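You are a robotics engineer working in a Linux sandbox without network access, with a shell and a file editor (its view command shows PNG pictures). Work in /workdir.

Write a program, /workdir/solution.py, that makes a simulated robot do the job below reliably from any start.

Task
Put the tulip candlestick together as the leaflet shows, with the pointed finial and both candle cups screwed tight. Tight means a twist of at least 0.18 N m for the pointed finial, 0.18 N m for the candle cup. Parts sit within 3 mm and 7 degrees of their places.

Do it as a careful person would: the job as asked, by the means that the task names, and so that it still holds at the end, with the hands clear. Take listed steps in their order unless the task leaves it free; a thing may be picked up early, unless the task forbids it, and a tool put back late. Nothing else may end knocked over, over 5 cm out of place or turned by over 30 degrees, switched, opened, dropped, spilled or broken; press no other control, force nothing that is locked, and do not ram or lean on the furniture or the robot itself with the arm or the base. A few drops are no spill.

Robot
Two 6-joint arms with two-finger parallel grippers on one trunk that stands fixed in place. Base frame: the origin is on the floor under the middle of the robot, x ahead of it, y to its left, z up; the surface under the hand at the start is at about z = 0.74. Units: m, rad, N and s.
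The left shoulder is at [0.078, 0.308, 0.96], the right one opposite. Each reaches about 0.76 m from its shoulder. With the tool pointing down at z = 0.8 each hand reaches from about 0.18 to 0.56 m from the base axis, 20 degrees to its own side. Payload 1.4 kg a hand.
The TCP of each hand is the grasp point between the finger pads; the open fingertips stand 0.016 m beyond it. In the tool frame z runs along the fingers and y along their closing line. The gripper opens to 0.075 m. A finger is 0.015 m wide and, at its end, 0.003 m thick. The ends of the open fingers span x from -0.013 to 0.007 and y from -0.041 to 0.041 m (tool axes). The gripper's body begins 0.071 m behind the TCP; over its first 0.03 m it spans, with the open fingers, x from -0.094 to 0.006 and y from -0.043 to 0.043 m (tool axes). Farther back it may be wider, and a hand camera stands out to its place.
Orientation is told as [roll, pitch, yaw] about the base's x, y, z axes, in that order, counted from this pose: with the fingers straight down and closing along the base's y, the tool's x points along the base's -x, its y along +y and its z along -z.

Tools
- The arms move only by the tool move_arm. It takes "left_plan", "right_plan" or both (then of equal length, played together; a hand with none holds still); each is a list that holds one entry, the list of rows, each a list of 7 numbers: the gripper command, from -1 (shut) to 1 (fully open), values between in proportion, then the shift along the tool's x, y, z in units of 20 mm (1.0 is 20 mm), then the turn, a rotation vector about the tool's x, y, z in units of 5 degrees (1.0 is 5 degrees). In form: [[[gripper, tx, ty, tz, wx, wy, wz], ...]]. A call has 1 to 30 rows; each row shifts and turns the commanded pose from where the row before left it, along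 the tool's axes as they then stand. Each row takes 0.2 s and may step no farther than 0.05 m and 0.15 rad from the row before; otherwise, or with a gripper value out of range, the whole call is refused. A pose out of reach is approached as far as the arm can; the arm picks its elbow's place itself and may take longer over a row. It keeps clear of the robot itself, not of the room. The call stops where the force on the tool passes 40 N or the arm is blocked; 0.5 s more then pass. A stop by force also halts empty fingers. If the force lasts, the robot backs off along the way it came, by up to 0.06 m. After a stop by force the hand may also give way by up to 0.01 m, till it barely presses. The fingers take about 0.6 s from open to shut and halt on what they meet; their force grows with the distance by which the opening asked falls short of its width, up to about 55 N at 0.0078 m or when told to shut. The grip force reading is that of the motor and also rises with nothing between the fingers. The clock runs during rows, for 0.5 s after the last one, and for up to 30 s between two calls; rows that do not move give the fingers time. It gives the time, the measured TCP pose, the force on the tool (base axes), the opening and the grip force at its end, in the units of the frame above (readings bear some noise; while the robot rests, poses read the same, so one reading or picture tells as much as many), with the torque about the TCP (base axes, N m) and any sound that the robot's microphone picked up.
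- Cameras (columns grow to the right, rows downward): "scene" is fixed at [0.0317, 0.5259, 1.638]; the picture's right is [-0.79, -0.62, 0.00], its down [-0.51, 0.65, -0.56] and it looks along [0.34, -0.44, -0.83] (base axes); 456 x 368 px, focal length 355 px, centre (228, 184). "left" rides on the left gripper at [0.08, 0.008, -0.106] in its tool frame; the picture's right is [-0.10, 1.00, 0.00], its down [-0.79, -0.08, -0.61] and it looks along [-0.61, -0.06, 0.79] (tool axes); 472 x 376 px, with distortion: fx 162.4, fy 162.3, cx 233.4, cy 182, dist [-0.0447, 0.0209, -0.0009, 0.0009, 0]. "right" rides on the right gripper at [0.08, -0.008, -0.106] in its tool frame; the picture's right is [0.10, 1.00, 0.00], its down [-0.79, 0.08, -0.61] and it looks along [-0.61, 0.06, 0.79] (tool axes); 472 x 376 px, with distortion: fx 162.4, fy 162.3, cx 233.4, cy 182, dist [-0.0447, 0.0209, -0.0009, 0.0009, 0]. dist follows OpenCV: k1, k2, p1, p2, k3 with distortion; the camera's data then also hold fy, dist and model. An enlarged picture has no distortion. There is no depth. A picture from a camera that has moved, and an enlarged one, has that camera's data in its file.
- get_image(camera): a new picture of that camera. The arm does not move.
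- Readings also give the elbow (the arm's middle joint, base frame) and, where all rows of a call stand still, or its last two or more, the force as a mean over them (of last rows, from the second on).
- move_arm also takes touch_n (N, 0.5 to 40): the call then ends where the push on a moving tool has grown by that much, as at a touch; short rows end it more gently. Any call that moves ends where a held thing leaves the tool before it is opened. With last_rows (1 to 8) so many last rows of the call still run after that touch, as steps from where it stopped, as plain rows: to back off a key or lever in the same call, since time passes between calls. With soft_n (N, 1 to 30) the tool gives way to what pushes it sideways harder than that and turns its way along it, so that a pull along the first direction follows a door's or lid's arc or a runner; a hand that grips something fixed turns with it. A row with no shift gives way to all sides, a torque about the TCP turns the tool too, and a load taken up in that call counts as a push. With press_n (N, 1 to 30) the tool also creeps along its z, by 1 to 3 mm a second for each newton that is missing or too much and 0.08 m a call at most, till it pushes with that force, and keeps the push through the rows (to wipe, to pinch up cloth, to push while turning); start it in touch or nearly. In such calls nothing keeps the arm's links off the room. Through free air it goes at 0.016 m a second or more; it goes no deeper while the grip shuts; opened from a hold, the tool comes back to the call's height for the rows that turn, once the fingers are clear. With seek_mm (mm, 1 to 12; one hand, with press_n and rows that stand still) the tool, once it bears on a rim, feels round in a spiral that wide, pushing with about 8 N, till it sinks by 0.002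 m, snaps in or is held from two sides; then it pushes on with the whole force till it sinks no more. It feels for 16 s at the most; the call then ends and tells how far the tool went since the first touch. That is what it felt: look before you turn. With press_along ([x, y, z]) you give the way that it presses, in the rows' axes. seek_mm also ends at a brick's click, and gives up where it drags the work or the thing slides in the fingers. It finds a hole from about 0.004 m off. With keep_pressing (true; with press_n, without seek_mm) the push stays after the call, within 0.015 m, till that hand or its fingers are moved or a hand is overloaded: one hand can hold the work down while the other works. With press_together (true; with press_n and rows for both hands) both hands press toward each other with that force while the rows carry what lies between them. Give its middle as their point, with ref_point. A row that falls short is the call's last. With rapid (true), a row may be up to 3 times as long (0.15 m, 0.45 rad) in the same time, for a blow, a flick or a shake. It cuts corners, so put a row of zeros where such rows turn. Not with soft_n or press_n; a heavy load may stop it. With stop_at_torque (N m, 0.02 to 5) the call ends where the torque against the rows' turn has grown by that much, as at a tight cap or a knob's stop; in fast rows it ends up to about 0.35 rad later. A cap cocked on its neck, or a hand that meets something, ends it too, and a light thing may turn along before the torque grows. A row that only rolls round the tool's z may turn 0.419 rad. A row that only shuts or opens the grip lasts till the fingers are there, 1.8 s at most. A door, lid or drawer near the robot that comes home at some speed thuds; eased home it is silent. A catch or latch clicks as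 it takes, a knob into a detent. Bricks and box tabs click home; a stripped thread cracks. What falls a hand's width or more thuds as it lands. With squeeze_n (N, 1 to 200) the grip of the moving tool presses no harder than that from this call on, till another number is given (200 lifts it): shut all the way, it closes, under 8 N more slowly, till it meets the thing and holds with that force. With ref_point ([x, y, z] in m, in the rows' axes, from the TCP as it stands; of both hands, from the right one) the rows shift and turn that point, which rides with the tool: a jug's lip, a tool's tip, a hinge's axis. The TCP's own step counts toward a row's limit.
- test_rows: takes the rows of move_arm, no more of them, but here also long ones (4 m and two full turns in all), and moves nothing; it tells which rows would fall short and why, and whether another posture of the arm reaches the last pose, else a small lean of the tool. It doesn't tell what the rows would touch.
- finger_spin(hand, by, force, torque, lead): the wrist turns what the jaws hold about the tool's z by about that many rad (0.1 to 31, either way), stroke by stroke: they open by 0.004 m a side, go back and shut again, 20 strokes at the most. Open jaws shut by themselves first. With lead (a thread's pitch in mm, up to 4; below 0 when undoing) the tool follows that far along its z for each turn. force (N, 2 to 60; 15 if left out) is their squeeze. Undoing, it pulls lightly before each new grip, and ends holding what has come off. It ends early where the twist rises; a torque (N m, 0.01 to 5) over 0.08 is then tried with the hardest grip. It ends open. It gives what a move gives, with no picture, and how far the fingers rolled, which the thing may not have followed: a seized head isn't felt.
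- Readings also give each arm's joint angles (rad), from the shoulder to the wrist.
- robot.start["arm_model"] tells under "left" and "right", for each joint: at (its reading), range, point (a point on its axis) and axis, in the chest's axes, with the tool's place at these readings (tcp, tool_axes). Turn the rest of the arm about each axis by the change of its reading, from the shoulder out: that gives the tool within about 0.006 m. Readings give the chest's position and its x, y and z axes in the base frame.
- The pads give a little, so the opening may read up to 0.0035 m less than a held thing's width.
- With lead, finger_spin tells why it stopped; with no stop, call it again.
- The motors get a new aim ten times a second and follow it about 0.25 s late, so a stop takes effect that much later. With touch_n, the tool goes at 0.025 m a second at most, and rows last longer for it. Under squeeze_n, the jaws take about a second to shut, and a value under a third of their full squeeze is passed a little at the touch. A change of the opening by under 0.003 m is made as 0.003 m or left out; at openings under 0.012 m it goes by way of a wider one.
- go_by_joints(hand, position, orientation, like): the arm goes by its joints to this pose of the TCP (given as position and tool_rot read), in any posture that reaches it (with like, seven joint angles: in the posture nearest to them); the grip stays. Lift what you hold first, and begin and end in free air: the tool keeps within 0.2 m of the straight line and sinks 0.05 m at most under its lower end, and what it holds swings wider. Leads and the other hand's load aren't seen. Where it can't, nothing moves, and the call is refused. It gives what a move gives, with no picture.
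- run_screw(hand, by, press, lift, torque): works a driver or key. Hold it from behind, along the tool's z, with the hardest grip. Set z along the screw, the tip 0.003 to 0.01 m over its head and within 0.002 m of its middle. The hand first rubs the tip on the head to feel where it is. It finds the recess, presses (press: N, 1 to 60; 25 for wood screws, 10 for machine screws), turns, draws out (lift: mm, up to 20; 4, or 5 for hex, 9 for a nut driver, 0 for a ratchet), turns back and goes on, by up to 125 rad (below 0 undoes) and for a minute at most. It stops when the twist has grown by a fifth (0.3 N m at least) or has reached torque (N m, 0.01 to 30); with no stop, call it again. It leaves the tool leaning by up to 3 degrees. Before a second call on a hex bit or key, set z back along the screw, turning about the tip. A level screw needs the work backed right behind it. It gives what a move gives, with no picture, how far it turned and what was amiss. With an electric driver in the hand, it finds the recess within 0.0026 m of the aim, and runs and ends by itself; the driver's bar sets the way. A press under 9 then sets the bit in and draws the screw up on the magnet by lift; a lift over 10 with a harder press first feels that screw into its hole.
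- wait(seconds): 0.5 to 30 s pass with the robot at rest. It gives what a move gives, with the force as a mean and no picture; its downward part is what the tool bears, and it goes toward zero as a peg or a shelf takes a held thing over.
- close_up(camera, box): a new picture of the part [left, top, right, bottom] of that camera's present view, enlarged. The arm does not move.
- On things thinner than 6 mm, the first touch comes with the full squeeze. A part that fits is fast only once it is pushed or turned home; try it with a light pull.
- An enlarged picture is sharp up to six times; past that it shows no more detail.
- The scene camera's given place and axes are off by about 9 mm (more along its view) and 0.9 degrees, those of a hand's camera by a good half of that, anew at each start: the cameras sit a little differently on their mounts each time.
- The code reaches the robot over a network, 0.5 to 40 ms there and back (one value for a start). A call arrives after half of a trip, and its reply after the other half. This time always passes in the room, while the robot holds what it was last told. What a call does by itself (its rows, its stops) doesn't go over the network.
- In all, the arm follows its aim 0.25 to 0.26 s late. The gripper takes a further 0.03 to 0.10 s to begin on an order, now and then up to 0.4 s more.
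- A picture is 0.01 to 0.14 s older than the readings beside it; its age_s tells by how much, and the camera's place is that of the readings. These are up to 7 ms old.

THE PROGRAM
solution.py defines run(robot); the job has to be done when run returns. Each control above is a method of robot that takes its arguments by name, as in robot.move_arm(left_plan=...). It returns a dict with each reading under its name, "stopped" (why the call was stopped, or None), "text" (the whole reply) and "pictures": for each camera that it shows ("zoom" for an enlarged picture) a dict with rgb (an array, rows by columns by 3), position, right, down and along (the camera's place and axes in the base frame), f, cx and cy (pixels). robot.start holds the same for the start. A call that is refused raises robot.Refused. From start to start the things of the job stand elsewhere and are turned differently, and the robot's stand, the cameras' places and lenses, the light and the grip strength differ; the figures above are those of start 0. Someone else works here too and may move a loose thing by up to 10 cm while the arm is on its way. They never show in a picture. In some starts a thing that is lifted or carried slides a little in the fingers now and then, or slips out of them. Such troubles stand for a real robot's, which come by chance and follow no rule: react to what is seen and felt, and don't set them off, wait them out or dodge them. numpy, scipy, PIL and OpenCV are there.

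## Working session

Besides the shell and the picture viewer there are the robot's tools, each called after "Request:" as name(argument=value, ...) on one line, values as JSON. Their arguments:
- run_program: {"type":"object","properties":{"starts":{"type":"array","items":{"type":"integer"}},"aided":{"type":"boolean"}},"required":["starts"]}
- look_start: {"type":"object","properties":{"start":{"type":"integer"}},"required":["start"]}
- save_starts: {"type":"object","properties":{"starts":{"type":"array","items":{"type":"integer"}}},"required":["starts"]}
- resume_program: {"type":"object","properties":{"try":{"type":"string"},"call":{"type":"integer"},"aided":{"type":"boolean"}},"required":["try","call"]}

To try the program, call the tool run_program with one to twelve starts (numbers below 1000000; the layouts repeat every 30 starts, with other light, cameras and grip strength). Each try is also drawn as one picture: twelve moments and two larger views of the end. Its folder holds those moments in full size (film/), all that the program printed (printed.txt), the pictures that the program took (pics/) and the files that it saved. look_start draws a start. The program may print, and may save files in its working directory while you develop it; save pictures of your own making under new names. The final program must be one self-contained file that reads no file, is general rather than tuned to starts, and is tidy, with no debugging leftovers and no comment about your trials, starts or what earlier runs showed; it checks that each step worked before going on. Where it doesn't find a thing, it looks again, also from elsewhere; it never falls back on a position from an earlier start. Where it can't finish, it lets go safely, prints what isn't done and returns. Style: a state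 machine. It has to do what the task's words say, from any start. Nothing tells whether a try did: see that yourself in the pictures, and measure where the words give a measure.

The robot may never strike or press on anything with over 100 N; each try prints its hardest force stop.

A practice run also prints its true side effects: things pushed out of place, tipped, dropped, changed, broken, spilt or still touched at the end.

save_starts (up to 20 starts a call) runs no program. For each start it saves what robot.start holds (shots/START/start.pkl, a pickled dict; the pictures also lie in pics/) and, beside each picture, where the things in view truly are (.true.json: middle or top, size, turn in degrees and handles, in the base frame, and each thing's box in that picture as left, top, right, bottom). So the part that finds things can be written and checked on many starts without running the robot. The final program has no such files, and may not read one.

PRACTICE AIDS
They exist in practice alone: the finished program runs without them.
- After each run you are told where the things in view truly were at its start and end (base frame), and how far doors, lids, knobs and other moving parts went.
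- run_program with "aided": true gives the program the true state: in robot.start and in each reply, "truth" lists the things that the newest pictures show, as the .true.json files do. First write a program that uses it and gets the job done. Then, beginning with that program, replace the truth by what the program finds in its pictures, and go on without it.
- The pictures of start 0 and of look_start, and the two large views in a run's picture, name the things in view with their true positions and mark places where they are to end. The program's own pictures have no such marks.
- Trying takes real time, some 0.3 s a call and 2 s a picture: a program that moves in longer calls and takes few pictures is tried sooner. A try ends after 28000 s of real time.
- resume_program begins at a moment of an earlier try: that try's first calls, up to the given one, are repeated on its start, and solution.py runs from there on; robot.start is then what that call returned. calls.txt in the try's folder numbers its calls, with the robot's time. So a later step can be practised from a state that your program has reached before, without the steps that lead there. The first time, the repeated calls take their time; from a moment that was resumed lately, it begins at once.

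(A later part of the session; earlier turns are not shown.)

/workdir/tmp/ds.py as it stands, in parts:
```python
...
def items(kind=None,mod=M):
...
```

Request:
run_program(starts=[1056,1057,1058,1059,1060,1061,1062,1063,1064,1065,1066,1067])

```text
start 1056: the program ran to its end; ended at 1108 s after 1136 calls; force stops 0; side effects: none; picture: runs/046_start1056/film.png
truly, at the start (base frame, m): candlestick foot middle [0.51, -0.011, 0.8], turned -69.0 degrees; red glass ball middle [0.328, 0.43, 0.767], turned -97.0 degrees; brass collar middle [0.319, 0.352, 0.758], turned -97.0 degrees; candlestick arm middle [0.422, 0.241, 0.764], turned -7.0 degrees; drip dish middle [0.517, 0.408, 0.754], turned -97.0 degrees; short candle middle [0.379, -0.264, 0.778], turned -91.0 degrees; tulip shade middle [0.484, -0.266, 0.792], turned -91.0 degrees; drip dish middle [0.537, 0.321, 0.754], turned -97.0 degrees; short candle middle [0.376, -0.375, 0.778], turned -91.0 degrees; tulip shade middle [0.481, -0.378, 0.792], turned -91.0 degrees; pointed finial middle [0.403, 0.342, 0.768], turned -97.0 degrees; candle cup middle [0.289, -0.262, 0.766], turned -91.0 degrees; candle cup middle [0.286, -0.373, 0.766], turned -91.0 degrees; left candlestick tray middle [0.432, 0.329, 0.747], turned -97.0 degrees; right candlestick tray middle [0.398, -0.32, 0.747], turned -91.0 degrees
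truly, at the end (base frame, m): candlestick foot middle [0.34, 0.013, 0.8], turned -78.0 degrees; red glass ball middle [0.34, 0.013, 0.789], turned -171.0 degrees; brass collar middle [0.34, 0.013, 0.822], turned -155.0 degrees; candlestick arm middle [0.34, 0.014, 0.852], turned -78.0 degrees; drip dish middle [0.357, -0.07, 0.856], turned 157.0 degrees; tulip shade middle [0.357, -0.069, 0.921], turned -58.0 degrees; drip dish middle [0.323, 0.097, 0.856], turned -140.0 degrees; tulip shade middle [0.322, 0.097, 0.921], turned -25.0 degrees; pointed finial middle [0.34, 0.013, 0.87], turned -166.0 degrees; candle cup middle [0.357, -0.07, 0.876], turned -76.0 degrees; candle cup middle [0.322, 0.097, 0.876], turned -29.0 degrees; right candlestick tray middle [0.398, -0.32, 0.747], turned -91.0 degrees; left candlestick tray middle [0.432, 0.329, 0.747], turned -97.0 degrees; yellow t-shirt middle [0.451, -0.609, 0.773], its own corners (two of the hem, then the upper outer ends) [[0.387, -0.604, 0.741], [0.425, -0.614, 0.741], [0.476, -0.702, 0.741], [0.401, -0.53, 0.741]], the middle of its top edge [0.548, -0.625, 0.741], 22% lying open
The candlestick is complete.

start 1057: the program ran to its end; ended at 873 s after 849 calls; force stops 0; side effects: laleh finial on the floor; picture: runs/046_start1057/film.png
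truly, at the start (base frame, m): candlestick foot middle [0.539, 0.062, 0.8], turned -116.0 degrees; red glass ball middle [0.326, 0.445, 0.767], turned -86.0 degrees; brass collar middle [0.332, 0.366, 0.758], turned -86.0 degrees; candlestick arm middle [0.454, 0.277, 0.764], turned 4.0 degrees; drip dish middle [0.516, 0.459, 0.754], turned -86.0 degrees; short candle middle [0.418, -0.2, 0.778], turned -93.0 degrees; tulip shade middle [0.523, -0.206, 0.792], turned -93.0 degrees; drip dish middle [0.552, 0.378, 0.754], turned -86.0 degrees; short candle middle [0.412, -0.311, 0.778], turned -93.0 degrees; tulip shade middle [0.516, -0.318, 0.792], turned -93.0 degrees; pointed finial middle [0.417, 0.372, 0.768], turned -86.0 degrees; candle cup middle [0.328, -0.195, 0.766], turned -93.0 degrees; candle cup middle [0.322, -0.306, 0.766], turned -93.0 degrees; right candlestick tray middle [0.435, -0.257, 0.747], turned -93.0 degrees; left candlestick tray middle [0.447, 0.365, 0.747], turned -86.0 degrees; yellow t-shirt middle [0.451, -0.559, 0.773], its own corners (two of the hem, then the upper outer ends) [[0.387, -0.554, 0.741], [0.425, -0.564, 0.741], [0.476, -0.652, 0.741], [0.401, -0.48, 0.741]], the middle of its top edge [0.548, -0.575, 0.741], 22% lying open
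truly, at the end (base frame, m): candlestick foot middle [0.35, 0.02, 0.8], turned -100.0 degrees; red glass ball middle [0.35, 0.02, 0.789], turned -157.0 degrees; brass collar middle [0.351, 0.02, 0.822], turned -144.0 degrees; candlestick arm middle [0.35, 0.019, 0.852], turned -100.0 degrees; drip dish middle [0.516, 0.459, 0.754], turned -86.0 degrees; short candle middle [0.418, -0.2, 0.778], turned -93.0 degrees; tulip shade middle [0.523, -0.206, 0.792], turned -93.0 degrees; drip dish middle [0.552, 0.378, 0.754], turned -86.0 degrees; short candle middle [0.412, -0.311, 0.778], turned -93.0 degrees; tulip shade middle [0.516, -0.318, 0.792], turned -93.0 degrees; candle cup middle [0.328, -0.195, 0.766], turned -93.0 degrees; candle cup middle [0.322, -0.306, 0.766], turned -93.0 degrees; right candlestick tray middle [0.435, -0.257, 0.747], turned -93.0 degrees; left candlestick tray middle [0.447, 0.365, 0.747], turned -86.0 degrees; yellow t-shirt middle [0.451, -0.559, 0.773], its own corners (two of the hem, then the upper outer ends) [[0.387, -0.554, 0.741], [0.425, -0.564, 0.741], [0.476, -0.652, 0.741], [0.401, -0.48, 0.741]], the middle of its top edge [0.548, -0.575, 0.741], 22% lying open
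Setback: the fingers did not close on the finial
Setback: the finial is not where it was
Setback: the left arm was stopped: the arm would meet the robot's body
Setback: the left arm was stopped: the arm would meet the robot's body
Setback: the left arm was stopped: the arm would meet the robot's body
Setback: the left arm was stopped: the arm would meet the robot's body
Setback: the left arm was stopped: the arm would meet the robot's body
Setback: the left arm was stopped: the arm would meet the robot's body
Setback: the left arm was stopped: the arm would meet the robot's body
Setback: the left arm was stopped: the arm would meet the robot's body
Setback: the left arm was stopped: the arm would meet the robot's body
Setback: the left arm was stopped: the arm would meet the robot's body
Not done: finial, drip dish, drip dish, candle cup, candle cup, candle, candle, shade, shade.

start 1058: the program ran to its end; ended at 1107 s after 1139 calls; force stops 0; side effects: none; picture: runs/046_start1058/film.png
truly, at the start (base frame, m): candlestick foot middle [0.569, 0.031, 0.8], turned -62.0 degrees; red glass ball middle [0.361, 0.449, 0.767], turned -93.0 degrees; brass collar middle [0.357, 0.37, 0.758], turned -93.0 degrees; candlestick arm middle [0.466, 0.266, 0.764], turned -3.0 degrees; drip dish middle [0.551, 0.438, 0.754], turned -93.0 degrees; short candle middle [0.477, -0.213, 0.778], turned -102.0 degrees; tulip shade middle [0.58, -0.234, 0.792], turned -102.0 degrees; drip dish middle [0.576, 0.353, 0.754], turned -93.0 degrees; short candle middle [0.455, -0.322, 0.778], turned -102.0 degrees; tulip shade middle [0.558, -0.343, 0.792], turned -102.0 degrees; pointed finial middle [0.442, 0.365, 0.768], turned -93.0 degrees; candle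 cup middle [0.389, -0.195, 0.766], turned -102.0 degrees; candle cup middle [0.367, -0.304, 0.766], turned -102.0 degrees; right candlestick tray middle [0.486, -0.272, 0.747], turned -102.0 degrees; left candlestick tray middle [0.471, 0.354, 0.747], turned -93.0 degrees
truly, at the end (base frame, m): candlestick foot middle [0.339, 0.021, 0.8], turned -70.0 degrees; red glass ball middle [0.34, 0.021, 0.789], turned -164.0 degrees; brass collar middle [0.339, 0.021, 0.822], turned -151.0 degrees; candlestick arm middle [0.339, 0.021, 0.852], turned -71.0 degrees; drip dish middle [0.367, -0.06, 0.856], turned -180.0 degrees; tulip shade middle [0.367, -0.06, 0.921], turned -71.0 degrees; drip dish middle [0.313, 0.101, 0.856], turned -137.0 degrees; short candle middle [0.311, 0.101, 0.907], turned -41.0 degrees; tulip shade middle [0.313, 0.102, 0.921], turned -40.0 degrees; pointed finial middle [0.339, 0.021, 0.87], turned -162.0 degrees; candle cup middle [0.367, -0.06, 0.876], turned -91.0 degrees; candle cup middle [0.312, 0.101, 0.876], turned -56.0 degrees; right candlestick tray middle [0.486, -0.272, 0.747], turned -102.0 degrees; left candlestick tray middle [0.471, 0.354, 0.747], turned -93.0 degrees; yellow t-shirt middle [0.501, -0.559, 0.773], its own corners (two of the hem, then the upper outer ends) [[0.437, -0.554, 0.741], [0.475, -0.564, 0.741], [0.526, -0.652, 0.741], [0.451, -0.48, 0.741]], the middle of its top edge [0.598, -0.575, 0.741], 22% lying open
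The candlestick is complete.

start 1059: the program ran to its end; ended at 1125 s after 1149 calls; force stops 0; side effects: none; picture: runs/046_start1059/film.png
truly, at the start (base frame, m): candlestick foot middle [0.538, -0.012, 0.8], turned -111.0 degrees; red glass ball middle [0.308, 0.354, 0.767], turned -75.0 degrees; brass collar middle [0.328, 0.278, 0.758], turned -75.0 degrees; candlestick arm middle [0.465, 0.214, 0.764], turned 15.0 degrees; drip dish middle [0.491, 0.404, 0.754], turned -75.0 degrees; short candle middle [0.404, -0.318, 0.778], turned -90.0 degrees; tulip shade middle [0.509, -0.319, 0.792], turned -90.0 degrees; drip dish middle [0.542, 0.331, 0.754], turned -75.0 degrees; short candle middle [0.403, -0.43, 0.778], turned -90.0 degrees; tulip shade middle [0.508, -0.43, 0.792], turned -90.0 degrees; pointed finial middle [0.41, 0.3, 0.768], turned -75.0 degrees; candle cup middle [0.314, -0.318, 0.766], turned -90.0 degrees; candle cup middle [0.313, -0.429, 0.766], turned -90.0 degrees; left candlestick tray middle [0.442, 0.299, 0.747], turned -75.0 degrees; right candlestick tray middle [0.424, -0.374, 0.747], turned -90.0 degrees
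truly, at the end (base frame, m): candlestick foot middle [0.355, 0.012, 0.8], turned -84.0 degrees; red glass ball middle [0.355, 0.013, 0.789], turned -135.0 degrees; brass collar middle [0.355, 0.012, 0.822], turned -117.0 degrees; candlestick arm middle [0.355, 0.013, 0.852], turned -84.0 degrees; drip dish middle [0.363, -0.073, 0.856], turned -122.0 degrees; tulip shade middle [0.347, 0.097, 0.921], turned -35.0 degrees; drip dish middle [0.347, 0.097, 0.856], turned -116.0 degrees; tulip shade middle [0.364, -0.072, 0.921], turned -35.0 degrees; pointed finial middle [0.355, 0.012, 0.87], turned -135.0 degrees; candle cup middle [0.347, 0.097, 0.876], turned -40.0 degrees; candle cup middle [0.363, -0.072, 0.876], turned -34.0 degrees; left candlestick tray middle [0.442, 0.299, 0.747], turned -75.0 degrees; right candlestick tray middle [0.424, -0.374, 0.747], turned -90.0 degrees; yellow t-shirt middle [0.451, -0.659, 0.773], its own corners (two of the hem, then the upper outer ends) [[0.387, -0.654, 0.741], [0.425, -0.664, 0.741], [0.476, -0.752, 0.741], [0.401, -0.58, 0.741]], the middle of its top edge [0.548, -0.675, 0.741], 22% lying open
The candlestick is complete.

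start 1060: the program ran to its end; ended at 1186 s after 1212 calls; force stops 0; side effects: none; picture: runs/046_start1060/film.png
truly, at the start (base frame, m): candlestick foot middle [0.57, 0.042, 0.8], turned -93.0 degrees; red glass ball middle [0.343, 0.435, 0.767], turned -72.0 degrees; brass collar middle [0.367, 0.36, 0.758], turned -72.0 degrees; candlestick arm middle [0.506, 0.301, 0.764], turned 18.0 degrees; drip dish middle [0.524, 0.492, 0.754], turned -72.0 degrees; short candle middle [0.434, -0.203, 0.778], turned -89.0 degrees; tulip shade middle [0.539, -0.201, 0.792], turned -89.0 degrees; drip dish middle [0.578, 0.422, 0.754], turned -72.0 degrees; short candle middle [0.436, -0.315, 0.778], turned -89.0 degrees; tulip shade middle [0.541, -0.313, 0.792], turned -89.0 degrees; pointed finial middle [0.448, 0.385, 0.768], turned -72.0 degrees; candle cup middle [0.344, -0.205, 0.766], turned -89.0 degrees; candle cup middle [0.346, -0.316, 0.766], turned -89.0 degrees; left candlestick tray middle [0.479, 0.386, 0.747], turned -72.0 degrees; yellow t-shirt middle [0.501, -0.559, 0.773], its own corners (two of the hem, then the upper outer ends) [[0.437, -0.554, 0.741], [0.475, -0.564, 0.741], [0.526, -0.652, 0.741], [0.451, -0.48, 0.741]], the middle of its top edge [0.598, -0.575, 0.741], 22% lying open; right candlestick tray middle [0.455, -0.259, 0.747], turned -89.0 degrees
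truly, at the end (base frame, m): candlestick foot middle [0.345, 0.017, 0.8], turned -91.0 degrees; red glass ball middle [0.346, 0.017, 0.789], turned -142.0 degrees; brass collar middle [0.346, 0.017, 0.822], turned -130.0 degrees; candlestick arm middle [0.345, 0.017, 0.852], turned -91.0 degrees; drip dish middle [0.344, -0.068, 0.856], turned -128.0 degrees; tulip shade middle [0.347, 0.103, 0.921], turned -54.0 degrees; drip dish middle [0.347, 0.102, 0.856], turned -121.0 degrees; tulip shade middle [0.343, -0.067, 0.921], turned -48.0 degrees; pointed finial middle [0.345, 0.017, 0.87], turned -140.0 degrees; candle cup middle [0.347, 0.102, 0.876], turned -64.0 degrees; candle cup middle [0.344, -0.068, 0.876], turned -48.0 degrees; right candlestick tray middle [0.455, -0.259, 0.747], turned -89.0 degrees; left candlestick tray middle [0.479, 0.385, 0.747], turned -72.0 degrees; yellow t-shirt middle [0.501, -0.559, 0.773], its own corners (two of the hem, then the upper outer ends) [[0.437, -0.554, 0.741], [0.475, -0.564, 0.741], [0.526, -0.652, 0.741], [0.451, -0.48, 0.741]], the middle of its top edge [0.598, -0.575, 0.741], 22% lying open
Setback: the ball is not where it was
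The candlestick is complete.

start 1061: the program ran to its end; ended at 1150 s after 1179 calls; force stops 0; side effects: none; picture: runs/046_start1061/film.png
truly, at the start (base frame, m): candlestick foot middle [0.535, 0.017, 0.8], turned -79.0 degrees; red glass ball middle [0.354, 0.429, 0.767], turned -91.0 degrees; brass collar middle [0.352, 0.35, 0.758], turned -91.0 degrees; candlestick arm middle [0.465, 0.25, 0.764], turned -1.0 degrees; drip dish middle [0.544, 0.425, 0.754], turned -91.0 degrees; short candle middle [0.442, -0.255, 0.778], turned -89.0 degrees; tulip shade middle [0.547, -0.253, 0.792], turned -89.0 degrees; drip dish middle [0.572, 0.341, 0.754], turned -91.0 degrees; short candle middle [0.444, -0.367, 0.778], turned -89.0 degrees; tulip shade middle [0.549, -0.364, 0.792], turned -89.0 degrees; pointed finial middle [0.437, 0.348, 0.768], turned -91.0 degrees; candle cup middle [0.352, -0.257, 0.766], turned -89.0 degrees; candle cup middle [0.354, -0.369, 0.766], turned -89.0 degrees; left candlestick tray middle [0.467, 0.338, 0.747], turned -91.0 degrees; yellow t-shirt middle [0.501, -0.609, 0.773], its own corners (two of the hem, then the upper outer ends) [[0.437, -0.604, 0.741], [0.475, -0.614, 0.741], [0.526, -0.702, 0.741], [0.451, -0.53, 0.741]], the middle of its top edge [0.598, -0.625, 0.741], 22% lying open; right candlestick tray middle [0.463, -0.31, 0.747], turned -89.0 degrees
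truly, at the end (base frame, m): candlestick foot middle [0.339, 0.016, 0.8], turned -98.0 degrees; red glass ball middle [0.34, 0.015, 0.789], turned -162.0 degrees; brass collar middle [0.339, 0.015, 0.822], turned -150.0 degrees; candlestick arm middle [0.339, 0.015, 0.852], turned -99.0 degrees; drip dish middle [0.326, -0.069, 0.856], turned 179.0 degrees; tulip shade middle [0.353, 0.1, 0.921], turned -42.0 degrees; drip dish middle [0.353, 0.099, 0.856], turned -131.0 degrees; tulip shade middle [0.326, -0.069, 0.921], turned -40.0 degrees; pointed finial middle [0.339, 0.016, 0.87], turned -159.0 degrees; candle cup middle [0.352, 0.099, 0.876], turned -55.0 degrees; candle cup middle [0.326, -0.069, 0.876], turned -43.0 degrees; right candlestick tray middle [0.463, -0.31, 0.747], turned -89.0 degrees; left candlestick tray middle [0.467, 0.338, 0.747], turned -91.0 degrees; yellow t-shirt middle [0.501, -0.609, 0.773], its own corners (two of the hem, then the upper outer ends) [[0.437, -0.604, 0.741], [0.475, -0.614, 0.741], [0.526, -0.702, 0.741], [0.451, -0.53, 0.741]], the middle of its top edge [0.598, -0.625, 0.741], 22% lying open
The candlestick is complete.

start 1062: the program ran to its end; ended at 1179 s after 1191 calls; force stops 0; side effects: none; picture: runs/046_start1062/film.png
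truly, at the start (base frame, m): candlestick foot middle [0.474, 0.073, 0.8], turned -75.0 degrees; red glass ball middle [0.276, 0.458, 0.767], turned -94.0 degrees; brass collar middle [0.269, 0.38, 0.758], turned -94.0 degrees; candlestick arm middle [0.377, 0.273, 0.764], turned -4.0 degrees; drip dish middle [0.465, 0.444, 0.754], turned -94.0 degrees; short candle middle [0.366, -0.225, 0.778], turned -86.0 degrees; tulip shade middle [0.471, -0.218, 0.792], turned -86.0 degrees; drip dish middle [0.488, 0.358, 0.754], turned -94.0 degrees; short candle middle [0.374, -0.337, 0.778], turned -86.0 degrees; tulip shade middle [0.478, -0.329, 0.792], turned -86.0 degrees; pointed finial middle [0.354, 0.373, 0.768], turned -94.0 degrees; candle cup middle [0.276, -0.232, 0.766], turned -86.0 degrees; candle cup middle [0.284, -0.343, 0.766], turned -86.0 degrees; left candlestick tray middle [0.383, 0.361, 0.747], turned -94.0 degrees; right candlestick tray middle [0.39, -0.28, 0.747], turned -86.0 degrees
truly, at the end (base frame, m): candlestick foot middle [0.331, 0.019, 0.8], turned -98.0 degrees; red glass ball middle [0.331, 0.018, 0.789], turned -176.0 degrees; brass collar middle [0.331, 0.018, 0.822], turned -158.0 degrees; candlestick arm middle [0.332, 0.018, 0.852], turned -98.0 degrees; drip dish middle [0.319, -0.067, 0.856], turned 152.0 degrees; tulip shade middle [0.343, 0.102, 0.921], turned -43.0 degrees; drip dish middle [0.343, 0.102, 0.856], turned -138.0 degrees; tulip shade middle [0.32, -0.066, 0.921], turned -39.0 degrees; pointed finial middle [0.331, 0.019, 0.87], turned -168.0 degrees; candle cup middle [0.344, 0.102, 0.876], turned 58.0 degrees; candle cup middle [0.319, -0.066, 0.876], turned -37.0 degrees; right candlestick tray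 middle [0.39, -0.28, 0.747], turned -86.0 degrees; left candlestick tray middle [0.383, 0.361, 0.747], turned -94.0 degrees; yellow t-shirt middle [0.401, -0.559, 0.773], its own corners (two of the hem, then the upper outer ends) [[0.337, -0.554, 0.741], [0.375, -0.564, 0.741], [0.426, -0.652, 0.741], [0.351, -0.48, 0.741]], the middle of its top edge [0.498, -0.575, 0.741], 22% lying open
The candlestick is complete.

start 1063: the program ran to its end; ended at 1202 s after 1210 calls; force stops 0; side effects: none; picture: runs/046_start1063/film.png
truly, at the start (base frame, m): candlestick foot middle [0.581, 0.07, 0.8], turned -117.0 degrees; red glass ball middle [0.352, 0.439, 0.767], turned -86.0 degrees; brass collar middle [0.357, 0.36, 0.758], turned -86.0 degrees; candlestick arm middle [0.478, 0.27, 0.764], turned 4.0 degrees; drip dish middle [0.541, 0.452, 0.754], turned -86.0 degrees; short candle middle [0.449, -0.2, 0.778], turned -96.0 degrees; tulip shade middle [0.553, -0.211, 0.792], turned -96.0 degrees; drip dish middle [0.577, 0.37, 0.754], turned -86.0 degrees; short candle middle [0.438, -0.311, 0.778], turned -96.0 degrees; tulip shade middle [0.542, -0.322, 0.792], turned -96.0 degrees; pointed finial middle [0.442, 0.366, 0.768], turned -86.0 degrees; candle cup middle [0.359, -0.191, 0.766], turned -96.0 degrees; candle cup middle [0.348, -0.302, 0.766], turned -96.0 degrees; left candlestick tray middle [0.472, 0.359, 0.747], turned -86.0 degrees; right candlestick tray middle [0.463, -0.258, 0.747], turned -96.0 degrees
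truly, at the end (base frame, m): candlestick foot middle [0.35, 0.018, 0.8], turned -101.0 degrees; red glass ball middle [0.351, 0.018, 0.789], turned -160.0 degrees; brass collar middle [0.351, 0.018, 0.822], turned -148.0 degrees; candlestick arm middle [0.351, 0.018, 0.852], turned -101.0 degrees; drip dish middle [0.336, -0.066, 0.856], turned -139.0 degrees; tulip shade middle [0.335, -0.065, 0.921], turned -64.0 degrees; drip dish middle [0.367, 0.102, 0.856], turned -129.0 degrees; tulip shade middle [0.367, 0.102, 0.921], turned -43.0 degrees; pointed finial middle [0.35, 0.018, 0.87], turned -157.0 degrees; candle cup middle [0.335, -0.065, 0.876], turned -83.0 degrees; candle cup middle [0.367, 0.102, 0.876], turned -52.0 degrees; right candlestick tray middle [0.463, -0.258, 0.747], turned -96.0 degrees; left candlestick tray middle [0.472, 0.359, 0.747], turned -86.0 degrees; yellow t-shirt middle [0.501, -0.559, 0.773], its own corners (two of the hem, then the upper outer ends) [[0.437, -0.554, 0.741], [0.475, -0.564, 0.741], [0.526, -0.652, 0.741], [0.451, -0.48, 0.741]], the middle of its top edge [0.598, -0.575, 0.741], 22% lying open
The candlestick is complete.

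start 1064: the program ran to its end; ended at 1239 s after 1217 calls; force stops 0; side effects: none; picture: runs/046_start1064/film.png
truly, at the start (base frame, m): candlestick foot middle [0.572, 0.043, 0.8], turned -98.0 degrees; red glass ball middle [0.347, 0.471, 0.767], turned -89.0 degrees; brass collar middle [0.349, 0.392, 0.758], turned -89.0 degrees; candlestick arm middle [0.465, 0.296, 0.764], turned 1.0 degrees; drip dish middle [0.537, 0.474, 0.754], turned -89.0 degrees; short candle middle [0.463, -0.212, 0.778], turned -89.0 degrees; tulip shade middle [0.568, -0.211, 0.792], turned -89.0 degrees; drip dish middle [0.569, 0.391, 0.754], turned -89.0 degrees; short candle middle [0.464, -0.324, 0.778], turned -89.0 degrees; tulip shade middle [0.569, -0.323, 0.792], turned -89.0 degrees; pointed finial middle [0.434, 0.393, 0.768], turned -89.0 degrees; candle cup middle [0.373, -0.213, 0.766], turned -89.0 degrees; candle cup middle [0.374, -0.325, 0.766], turned -89.0 degrees; right candlestick tray middle [0.484, -0.268, 0.747], turned -89.0 degrees; left candlestick tray middle [0.464, 0.384, 0.747], turned -89.0 degrees
truly, at the end (base frame, m): candlestick foot middle [0.34, 0.021, 0.8], turned -87.0 degrees; red glass ball middle [0.341, 0.02, 0.789], turned -137.0 degrees; brass collar middle [0.341, 0.02, 0.822], turned -152.0 degrees; candlestick arm middle [0.34, 0.021, 0.852], turned -86.0 degrees; drip dish middle [0.345, -0.064, 0.856], turned -155.0 degrees; tulip shade middle [0.335, 0.106, 0.921], turned -53.0 degrees; drip dish middle [0.335, 0.106, 0.856], turned -135.0 degrees; tulip shade middle [0.345, -0.063, 0.921], turned -46.0 degrees; pointed finial middle [0.34, 0.021, 0.87], turned -164.0 degrees; candle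 cup middle [0.335, 0.106, 0.876], turned -60.0 degrees; candle cup middle [0.346, -0.064, 0.876], turned -54.0 degrees; right candlestick tray middle [0.484, -0.268, 0.747], turned -89.0 degrees; left candlestick tray middle [0.464, 0.384, 0.747], turned -89.0 degrees; yellow t-shirt middle [0.501, -0.559, 0.773], its own corners (two of the hem, then the upper outer ends) [[0.437, -0.554, 0.741], [0.475, -0.564, 0.741], [0.526, -0.652, 0.741], [0.451, -0.48, 0.741]], the middle of its top edge [0.598, -0.575, 0.741], 22% lying open
Setback: the ball is not where it was
Setback: the right arm cannot reach that far
Setback: the shade has to be taken anew
The candlestick is complete.

start 1065: the program ran to its end; ended at 1207 s after 1224 calls; force stops 0; side effects: none; picture: runs/046_start1065/film.png
truly, at the start (base frame, m): candlestick foot middle [0.495, -0.013, 0.8], turned -81.0 degrees; red glass ball middle [0.31, 0.417, 0.767], turned -93.0 degrees; brass collar middle [0.306, 0.338, 0.758], turned -93.0 degrees; candlestick arm middle [0.415, 0.234, 0.764], turned -3.0 degrees; drip dish middle [0.5, 0.406, 0.754], turned -93.0 degrees; short candle middle [0.399, -0.261, 0.778], turned -93.0 degrees; tulip shade middle [0.504, -0.266, 0.792], turned -93.0 degrees; drip dish middle [0.525, 0.321, 0.754], turned -93.0 degrees; short candle middle [0.393, -0.372, 0.778], turned -93.0 degrees; tulip shade middle [0.498, -0.378, 0.792], turned -93.0 degrees; pointed finial middle [0.391, 0.334, 0.768], turned -93.0 degrees; candle cup middle [0.309, -0.256, 0.766], turned -93.0 degrees; candle cup middle [0.303, -0.368, 0.766], turned -93.0 degrees; left candlestick tray middle [0.42, 0.323, 0.747], turned -93.0 degrees; right candlestick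 tray middle [0.416, -0.318, 0.747], turned -93.0 degrees; yellow t-shirt middle [0.451, -0.609, 0.773], its own corners (two of the hem, then the upper outer ends) [[0.387, -0.604, 0.741], [0.425, -0.614, 0.741], [0.476, -0.702, 0.741], [0.401, -0.53, 0.741]], the middle of its top edge [0.548, -0.625, 0.741], 22% lying open
truly, at the end (base frame, m): candlestick foot middle [0.347, -0.019, 0.8], turned -88.0 degrees; red glass ball middle [0.347, -0.02, 0.789], turned 6.0 degrees; brass collar middle [0.346, -0.02, 0.822], turned -152.0 degrees; candlestick arm middle [0.346, -0.02, 0.852], turned -88.0 degrees; drip dish middle [0.348, -0.104, 0.856], turned 158.0 degrees; tulip shade middle [0.348, -0.104, 0.921], turned -62.0 degrees; drip dish middle [0.344, 0.066, 0.856], turned -141.0 degrees; tulip shade middle [0.344, 0.066, 0.921], turned -30.0 degrees; pointed finial middle [0.347, -0.019, 0.87], turned -161.0 degrees; candle cup middle [0.349, -0.104, 0.876], turned -77.0 degrees; candle cup middle [0.344, 0.065, 0.876], turned -33.0 degrees; right candlestick tray middle [0.416, -0.318, 0.747], turned -93.0 degrees; left candlestick tray middle [0.42, 0.323, 0.747], turned -93.0 degrees; yellow t-shirt middle [0.451, -0.609, 0.773], its own corners (two of the hem, then the upper outer ends) [[0.387, -0.604, 0.741], [0.425, -0.614, 0.741], [0.476, -0.702, 0.741], [0.401, -0.53, 0.741]], the middle of its top edge [0.548, -0.625, 0.741], 22% lying open
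Setback: the left arm was stopped: stopped in row 5 (left hand): the held thing left the tool; the commanded pose is now the measured one
The candlestick is complete.

start 1066: the program ran to its end; ended at 1388 s after 1395 calls; force stops 0; side effects: none; picture: runs/046_start1066/film.png
truly, at the start (base frame, m): candlestick foot middle [0.566, -0.012, 0.8], turned -120.0 degrees; red glass ball middle [0.388, 0.42, 0.767], turned -99.0 degrees; brass collar middle [0.376, 0.342, 0.758], turned -99.0 degrees; candlestick arm middle [0.474, 0.227, 0.764], turned -9.0 degrees; drip dish middle [0.576, 0.39, 0.754], turned -99.0 degrees; short candle middle [0.473, -0.267, 0.778], turned -97.0 degrees; tulip shade middle [0.577, -0.279, 0.792], turned -97.0 degrees; drip dish middle [0.593, 0.303, 0.754], turned -99.0 degrees; short candle middle [0.46, -0.378, 0.778], turned -97.0 degrees; tulip shade middle [0.564, -0.39, 0.792], turned -97.0 degrees; pointed finial middle [0.46, 0.328, 0.768], turned -99.0 degrees; candle cup middle [0.384, -0.257, 0.766], turned -97.0 degrees; candle cup middle [0.37, -0.367, 0.766], turned -97.0 degrees; right candlestick tray middle [0.486, -0.325, 0.747], turned -97.0 degrees; left candlestick tray middle [0.488, 0.315, 0.747], turned -99.0 degrees
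truly, at the end (base frame, m): candlestick foot middle [0.354, 0.014, 0.8], turned -103.0 degrees; red glass ball middle [0.355, 0.015, 0.789], turned -167.0 degrees; brass collar middle [0.354, 0.015, 0.822], turned -154.0 degrees; candlestick arm middle [0.354, 0.014, 0.852], turned -103.0 degrees; drip dish middle [0.336, -0.069, 0.856], turned -125.0 degrees; short candle middle [0.335, -0.069, 0.907], turned -61.0 degrees; tulip shade middle [0.335, -0.069, 0.921], turned -59.0 degrees; drip dish middle [0.373, 0.097, 0.856], turned -138.0 degrees; tulip shade middle [0.374, 0.097, 0.921], turned -35.0 degrees; pointed finial middle [0.354, 0.014, 0.87], turned -165.0 degrees; candle cup middle [0.335, -0.069, 0.876], turned -75.0 degrees; candle cup middle [0.373, 0.097, 0.876], turned -42.0 degrees; left candlestick tray middle [0.488, 0.315, 0.747], turned -99.0 degrees; right candlestick tray middle [0.486, -0.325, 0.747], turned -97.0 degrees; yellow t-shirt middle [0.501, -0.609, 0.773], its own corners (two of the hem, then the upper outer ends) [[0.437, -0.604, 0.741], [0.475, -0.614, 0.741], [0.526, -0.702, 0.741], [0.451, -0.53, 0.741]], the middle of its top edge [0.598, -0.625, 0.741], 22% lying open
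Setback: the left arm was stopped: stopped in row 6 (left hand): the held thing left the tool; the commanded pose is now the measured one
Setback: a part next to the candle has been moved
Setback: a part next to the candle has been moved
The candlestick is complete.

start 1067: the program ran to its end; ended at 1117 s after 1141 calls; force stops 0; side effects: none; picture: runs/046_start1067/film.png
truly, at the start (base frame, m): candlestick foot middle [0.487, 0.001, 0.8], turned -74.0 degrees; red glass ball middle [0.358, 0.424, 0.767], turned -103.0 degrees; brass collar middle [0.34, 0.347, 0.758], turned -103.0 degrees; candlestick arm middle [0.43, 0.226, 0.764], turned -13.0 degrees; drip dish middle [0.543, 0.381, 0.754], turned -103.0 degrees; short candle middle [0.393, -0.252, 0.778], turned -92.0 degrees; tulip shade middle [0.498, -0.256, 0.792], turned -92.0 degrees; drip dish middle [0.553, 0.293, 0.754], turned -103.0 degrees; short candle middle [0.389, -0.364, 0.778], turned -92.0 degrees; tulip shade middle [0.494, -0.368, 0.792], turned -92.0 degrees; pointed finial middle [0.423, 0.328, 0.768], turned -103.0 degrees; candle cup middle [0.303, -0.249, 0.766], turned -92.0 degrees; candle cup middle [0.299, -0.361, 0.766], turned -92.0 degrees; right candlestick tray middle [0.411, -0.309, 0.747], turned -92.0 degrees; left candlestick tray middle [0.45, 0.312, 0.747], turned -103.0 degrees
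truly, at the end (base frame, m): candlestick foot middle [0.344, 0.016, 0.8], turned -79.0 degrees; red glass ball middle [0.343, 0.016, 0.789], turned -177.0 degrees; brass collar middle [0.344, 0.016, 0.822], turned -158.0 degrees; candlestick arm middle [0.344, 0.016, 0.852], turned -80.0 degrees; drip dish middle [0.36, -0.068, 0.856], turned 175.0 degrees; tulip shade middle [0.359, -0.067, 0.921], turned -60.0 degrees; drip dish middle [0.328, 0.099, 0.856], turned -142.0 degrees; tulip shade middle [0.328, 0.099, 0.921], turned -29.0 degrees; pointed finial middle [0.344, 0.016, 0.87], turned -169.0 degrees; candle cup middle [0.359, -0.068, 0.876], turned -76.0 degrees; candle cup middle [0.328, 0.099, 0.876], turned -29.0 degrees; right candlestick tray middle [0.411, -0.309, 0.747], turned -92.0 degrees; left candlestick tray middle [0.45, 0.312, 0.747], turned -103.0 degrees; yellow t-shirt middle [0.451, -0.609, 0.773], its own corners (two of the hem, then the upper outer ends) [[0.387, -0.604, 0.741], [0.425, -0.614, 0.741], [0.476, -0.702, 0.741], [0.401, -0.53, 0.741]], the middle of its top edge [0.548, -0.625, 0.741], 22% lying open
The candlestick is complete.
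```

View /workdir/runs/046_start1057/film.png

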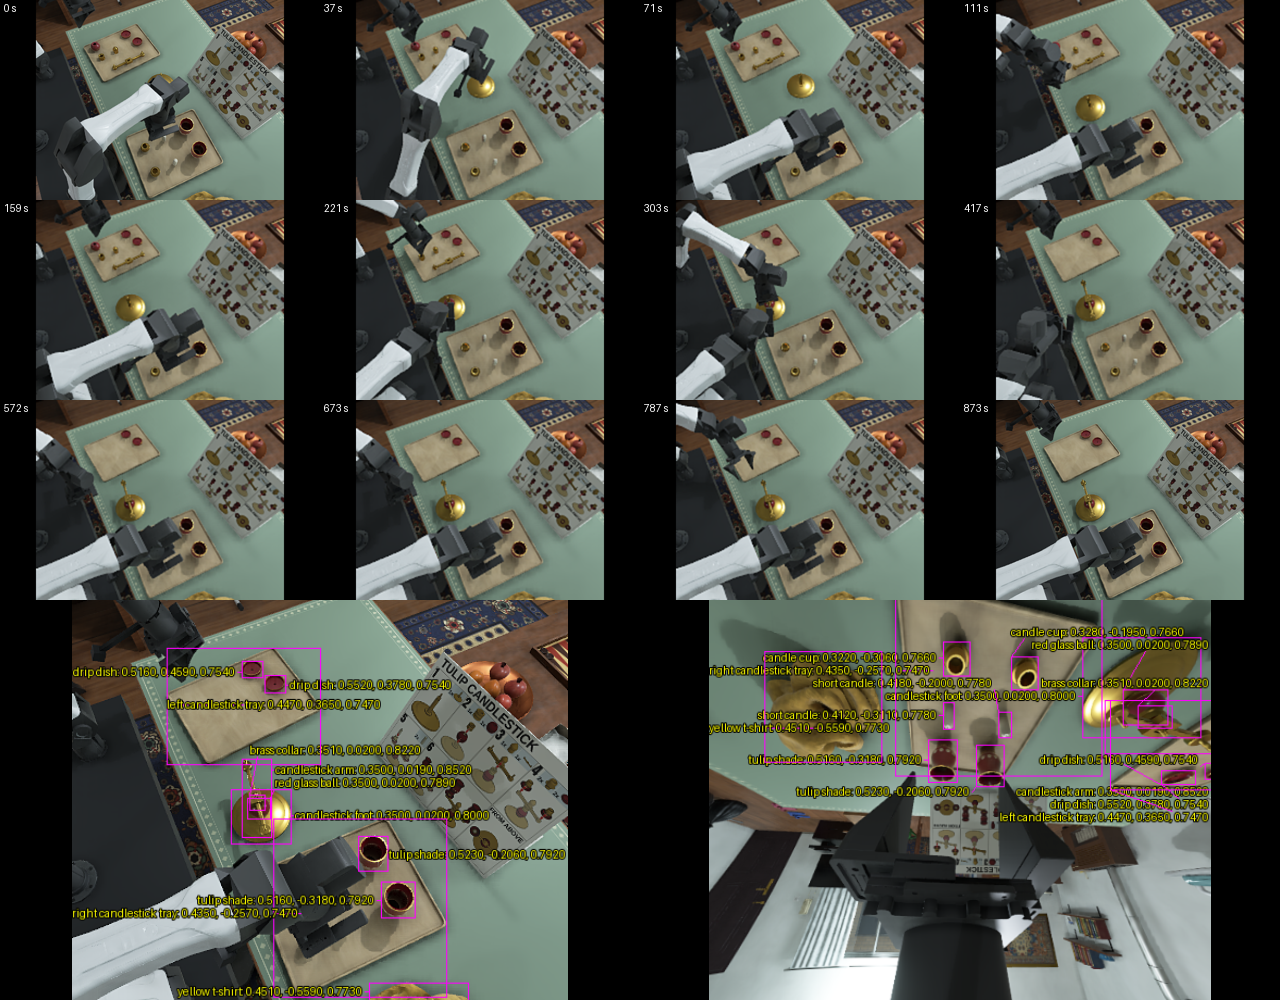

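```bash
cd /workdir; awk '$2>325 && $2<620' runs/046_start1057/calls.txt | awk '{printf "%s:%s:%s ", $1,$2,substr($4,1,2)}'; echo; python3 - <<'E'
import cv2,numpy as np,glob,os
d='runs/046_start1057'
fs=sorted((int(os.path.basename(f).split('_')[0]),f) for f in glob.glob(d+'/pics/*.png') if 'zoom' in f)
ims=[]
for n,f in fs:
    if 445<=n<=640:
        im=cv2.resize(cv2.imread(f),(200,160),interpolation=cv2.INTER_AREA); cv2.putText(im,str(n),(3,14),0,0.5,(0,255,255),1); ims.append(im)
ims=ims[:56]
while len(ims)%8: ims.append(ims[0]*0)
cv2.imwrite('tmp/m.png',np.vstack([np.hstack(ims[i:i+8]) for i in range(0,len(ims),8)])); print(len(ims))
E
```

```text
389:325.3:wa 390:325.3:ge 391:325.3:cl 392:326.7:mo 393:327.8:mo 394:329.0:mo 395:330.1:mo 396:331.3:mo 397:331.3:ge 398:331.3:cl 399:332.6:mo 400:333.8:mo 401:333.8:ge 402:333.9:cl 403:335.1:mo 404:337.7:mo 405:339.2:mo 406:340.5:mo 407:341.5:wa 408:346.5:mo 409:347.5:wa 410:347.6:ge 411:347.6:cl 412:347.6:ge 413:347.7:cl 414:349.3:mo 415:350.4:mo 416:351.6:mo 417:352.7:mo 418:353.9:mo 419:353.9:ge 420:353.9:cl 421:354.0:ge 422:354.0:cl 423:355.6:mo 424:356.7:mo 425:357.9:mo 426:359.0:mo 427:360.4:mo 428:360.4:ge 429:360.5:cl 430:360.5:ge 431:360.5:cl 432:361.9:mo 433:363.1:mo 434:363.1:ge 435:363.1:cl 436:363.2:ge 437:363.2:cl 438:365.7:mo 439:366.7:wa 440:370.7:mo 441:371.7:wa 442:373.1:mo 443:374.2:mo 444:375.4:mo 445:376.5:mo 446:377.7:mo 447:378.8:mo 448:380.2:mo 449:380.2:ge 450:380.2:cl 451:380.3:ge 452:380.3:cl 453:381.6:mo 454:382.7:mo 455:383.9:mo 456:385.0:mo 457:386.2:mo 458:387.7:mo 459:391.6:mo 460:392.6:mo 461:395.4:mo 462:396.6:mo 463:399.3:mo 464:400.7:mo 465:403.0:mo 466:404.2:mo 467:405.3:mo 468:406.4:mo 469:409.0:mo 470:410.3:mo 471:411.7:mo 472:415.1:mo 473:416.1:wa 474:417.1:wa 475:418.1:mo 476:420.6:mo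 477:421.6:wa 478:422.4:mo 479:425.4:mo 480:426.4:wa 481:429.4:mo 482:430.4:wa 483:430.4:ge 484:430.4:cl 485:430.5:ge 486:430.6:cl 487:431.7:ge 488:431.8:cl 489:432.0:ge 490:432.0:cl 491:432.1:ge 492:432.1:cl 493:435.5:mo 494:436.5:wa 495:439.3:mo 496:440.3:wa 497:440.4:ge 498:442.0:mo 499:443.0:wa 500:444.6:mo 501:445.6:wa 502:445.6:ge 503:445.7:cl 504:446.2:cl 505:446.7:cl 506:447.2:cl 507:447.7:cl 508:449.8:mo 509:450.8:wa 510:453.2:mo 511:454.2:wa 512:454.2:ge 513:456.6:mo 514:457.7:wa 515:460.0:mo 516:461.1:wa 517:461.1:ge 518:461.2:cl 519:461.3:cl 520:461.7:cl 521:462.2:cl 522:462.7:cl 523:463.2:cl 524:467.4:mo 525:468.4:wa 526:468.5:ge 527:468.5:cl 528:472.9:mo 529:473.9:wa 530:475.3:mo 531:477.6:mo 532:478.7:wa 533:479.6:mo 534:480.3:mo 535:483.7:mo 536:484.8:wa 537:487.7:mo 538:488.8:wa 539:488.8:ge 540:488.8:cl 541:488.9:ge 542:488.9:cl 543:490.0:ge 544:490.1:cl 545:490.3:ge 546:490.3:cl 547:490.4:ge 548:490.4:cl 549:494.2:mo 550:495.2:wa 551:498.0:mo 552:499.0:wa 553:499.1:ge 554:499.2:cl 555:506.0:mo 556:506.8:mo 557:507.5:mo 558:508.2:mo 559:509.0:mo 560:510.3:mo 561:511.1:go 562:514.6:mo 563:515.7:wa 564:516.6:mo 565:517.4:mo 566:520.7:mo 567:521.8:wa 568:525.1:mo 569:526.2:wa 570:526.2:ge 571:526.2:cl 572:526.3:ge 573:526.3:cl 574:532.9:mo 575:533.6:mo 576:534.4:mo 577:535.1:mo 578:535.9:mo 579:539.2:mo 580:540.3:wa 581:541.6:mo 582:542.4:go 583:545.9:mo 584:547.0:wa 585:547.9:mo 586:548.6:mo 587:551.6:mo 588:552.6:wa 589:556.0:mo 590:557.0:wa 591:557.1:ge 592:557.1:cl 593:557.2:ge 594:557.2:cl 595:563.1:mo 596:564.1:wa 597:567.7:mo 598:568.4:mo 599:569.2:mo 600:569.9:mo 601:570.6:mo 602:572.0:mo 603:572.7:go 604:576.3:mo 605:577.3:wa 606:578.3:mo 607:579.0:mo 608:581.2:mo 609:582.2:wa 610:582.2:ge 611:582.3:cl 612:582.6:cl 613:584.3:mo 614:585.3:wa 615:585.3:ge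 616:585.4:cl 617:585.7:cl 618:587.7:mo 619:588.8:wa 620:588.8:ge 621:588.8:cl 622:589.2:cl 623:592.4:mo 624:593.5:wa 625:593.5:ge 626:593.6:cl 627:593.9:cl 628:596.2:mo 629:597.2:wa 630:597.2:ge 631:597.3:cl 632:597.6:cl 633:601.1:mo 634:602.1:wa 635:604.9:mo 636:605.9:wa 637:605.9:ge 638:606.0:cl 639:606.3:cl 640:608.5:mo 641:609.5:wa 642:609.6:ge 643:609.6:cl 644:610.0:cl 645:612.2:mo 646:613.3:wa 647:613.3:ge 648:613.4:cl 649:613.7:cl 650:613.8:cl 651:614.1:cl 652:617.2:mo 653:618.2:wa 654:618.3:ge 655:618.3:cl 656:618.7:cl 
40
```

View /workdir/tmp/m.png

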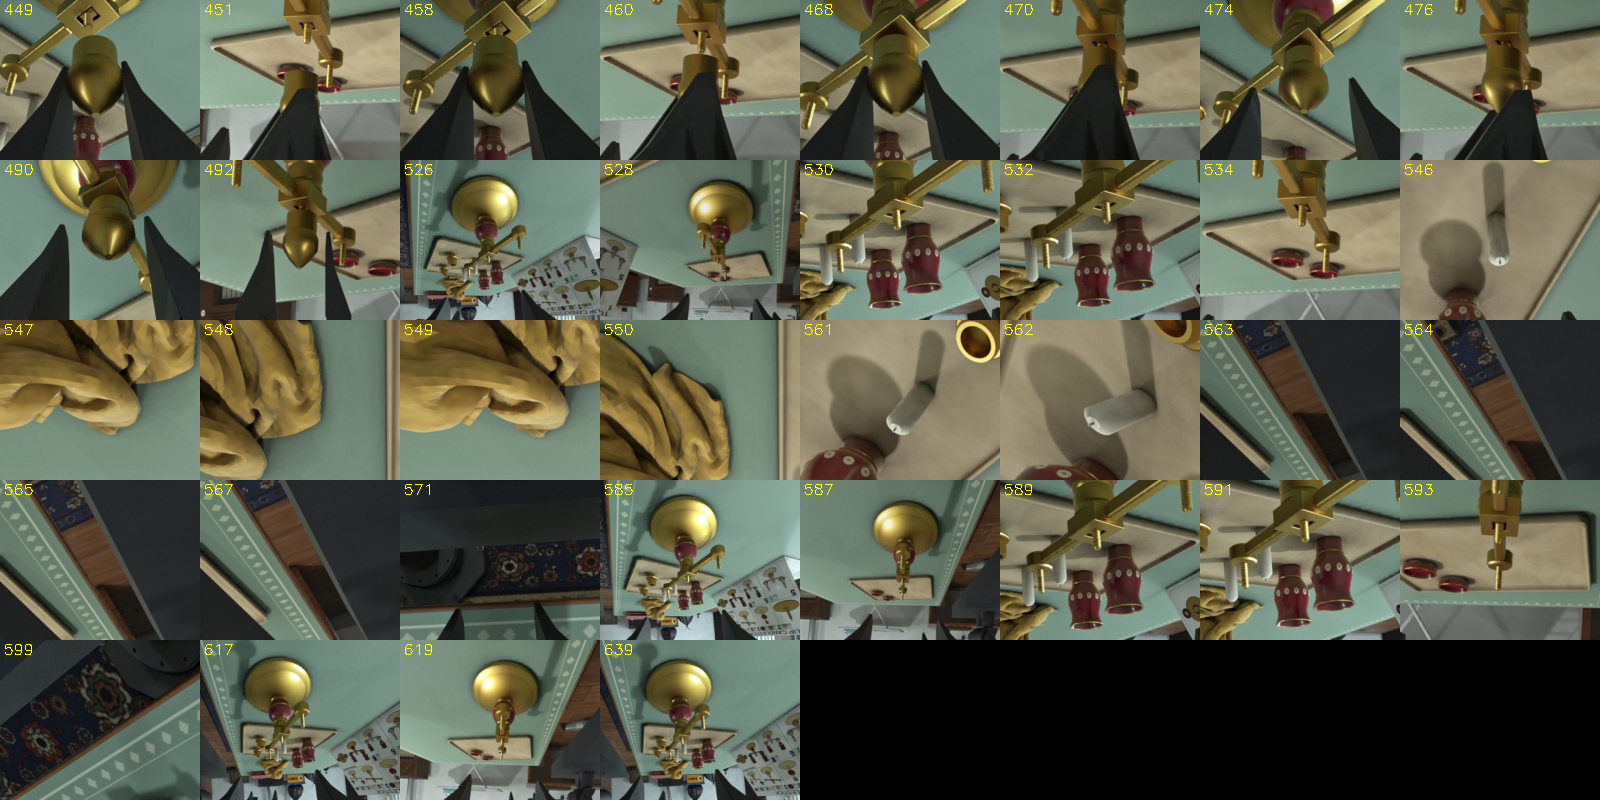

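```bash
cd /workdir; cat > probe.py <<'E'
import numpy as np, cv2
def run(robot):
    r=robot.start
    print({k:v for k,v in r.items() if k.startswith('left') or k in('t','stopped')})
    print([l for l in r['text'].split('\n') if not l.startswith(('t:','left_','right_','chest '))])
    ims=[]
    for cam,box in (('left',[170,90,300,194]),('right',[170,70,300,174])):
        w=robot.get_image(camera=cam)
        z=robot.close_up(camera=cam,box=box)
        ims+=[np.asarray(w['pictures'][cam]['rgb']),cv2.resize(np.asarray(z['pictures']['zoom']['rgb']),(472,376))]
        print([(t['name'],t['centre'],t['tilt'],t['yaw']) for t in w['truth'] if 'finial' in t['name'] or 'foot' in t['name']])
    cv2.imwrite('probe.png',np.hstack(ims)[...,::-1])
E
cp probe.py solution.py
```

```text
(no output)
```

Request:
resume_program(try="046_start1057", call=459, aided=true)

```text
start 1057: the program ran to its end; ended at 392 s after 4 calls; force stops 0; side effects: laleh finial is still touched; picture: runs/047_start1057/film.png
truly, at the start (base frame, m): candlestick foot middle [0.539, 0.062, 0.8], turned -116.0 degrees; red glass ball middle [0.326, 0.445, 0.767], turned -86.0 degrees; brass collar middle [0.332, 0.366, 0.758], turned -86.0 degrees; candlestick arm middle [0.454, 0.277, 0.764], turned 4.0 degrees; drip dish middle [0.516, 0.459, 0.754], turned -86.0 degrees; short candle middle [0.418, -0.2, 0.778], turned -93.0 degrees; tulip shade middle [0.523, -0.206, 0.792], turned -93.0 degrees; drip dish middle [0.552, 0.378, 0.754], turned -86.0 degrees; short candle middle [0.412, -0.311, 0.778], turned -93.0 degrees; tulip shade middle [0.516, -0.318, 0.792], turned -93.0 degrees; pointed finial middle [0.417, 0.372, 0.768], turned -86.0 degrees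; candle cup middle [0.328, -0.195, 0.766], turned -93.0 degrees; candle cup middle [0.322, -0.306, 0.766], turned -93.0 degrees; right candlestick tray middle [0.435, -0.257, 0.747], turned -93.0 degrees; left candlestick tray middle [0.447, 0.365, 0.747], turned -86.0 degrees; yellow t-shirt middle [0.451, -0.559, 0.773], its own corners (two of the hem, then the upper outer ends) [[0.387, -0.554, 0.741], [0.425, -0.564, 0.741], [0.476, -0.652, 0.741], [0.401, -0.48, 0.741]], the middle of its top edge [0.548, -0.575, 0.741], 22% lying open
truly, at the end (base frame, m): candlestick foot middle [0.35, 0.02, 0.8], turned -100.0 degrees; red glass ball middle [0.35, 0.02, 0.789], turned -157.0 degrees; brass collar middle [0.351, 0.02, 0.822], turned -144.0 degrees; candlestick arm middle [0.35, 0.019, 0.852], turned -100.0 degrees; drip dish middle [0.516, 0.459, 0.754], turned -86.0 degrees; short candle middle [0.418, -0.2, 0.778], turned -93.0 degrees; tulip shade middle [0.523, -0.206, 0.792], turned -93.0 degrees; drip dish middle [0.552, 0.378, 0.754], turned -86.0 degrees; short candle middle [0.412, -0.311, 0.778], turned -93.0 degrees; tulip shade middle [0.516, -0.318, 0.792], turned -93.0 degrees; pointed finial middle [0.347, 0.015, 0.882], turned 15.0 degrees; candle cup middle [0.328, -0.195, 0.766], turned -93.0 degrees; candle cup middle [0.322, -0.306, 0.766], turned -93.0 degrees; right candlestick tray middle [0.435, -0.257, 0.747], turned -93.0 degrees; left candlestick tray middle [0.447, 0.365, 0.747], turned -86.0 degrees
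{'stopped': None, 't': 391.6, 'left_position': [0.353, 0.0108, 0.8903], 'left_tool_rot': [-0.007, 0.039, -2.594], 'left_wrist_force': [3.4, -3.4, 1.3], 'left_moment': [-0.01, 0.04, 0.05], 'left_finger_gap': 0.029, 'left_grasp_force': 27.1, 'left_joint angles': [0.901, 0.55, 0.0, 1.485, 1.108, 1.611, -1.691], 'left_elbow': [0.158, 0.1759, 1.185], "left joints allow a turn about the tool's z of": [0.349, -3.84]}
["left joints allow a turn about the tool's z of: [0.349, -3.84]"]
[('candlestick foot', [0.35, 0.02, 0.8], 0, -100.0), ('pointed finial', [0.347, 0.015, 0.882], 1, 15.0)]
[('candlestick foot', [0.35, 0.02, 0.8], 0, -100.0), ('pointed finial', [0.347, 0.015, 0.882], 1, 15.0)]
```

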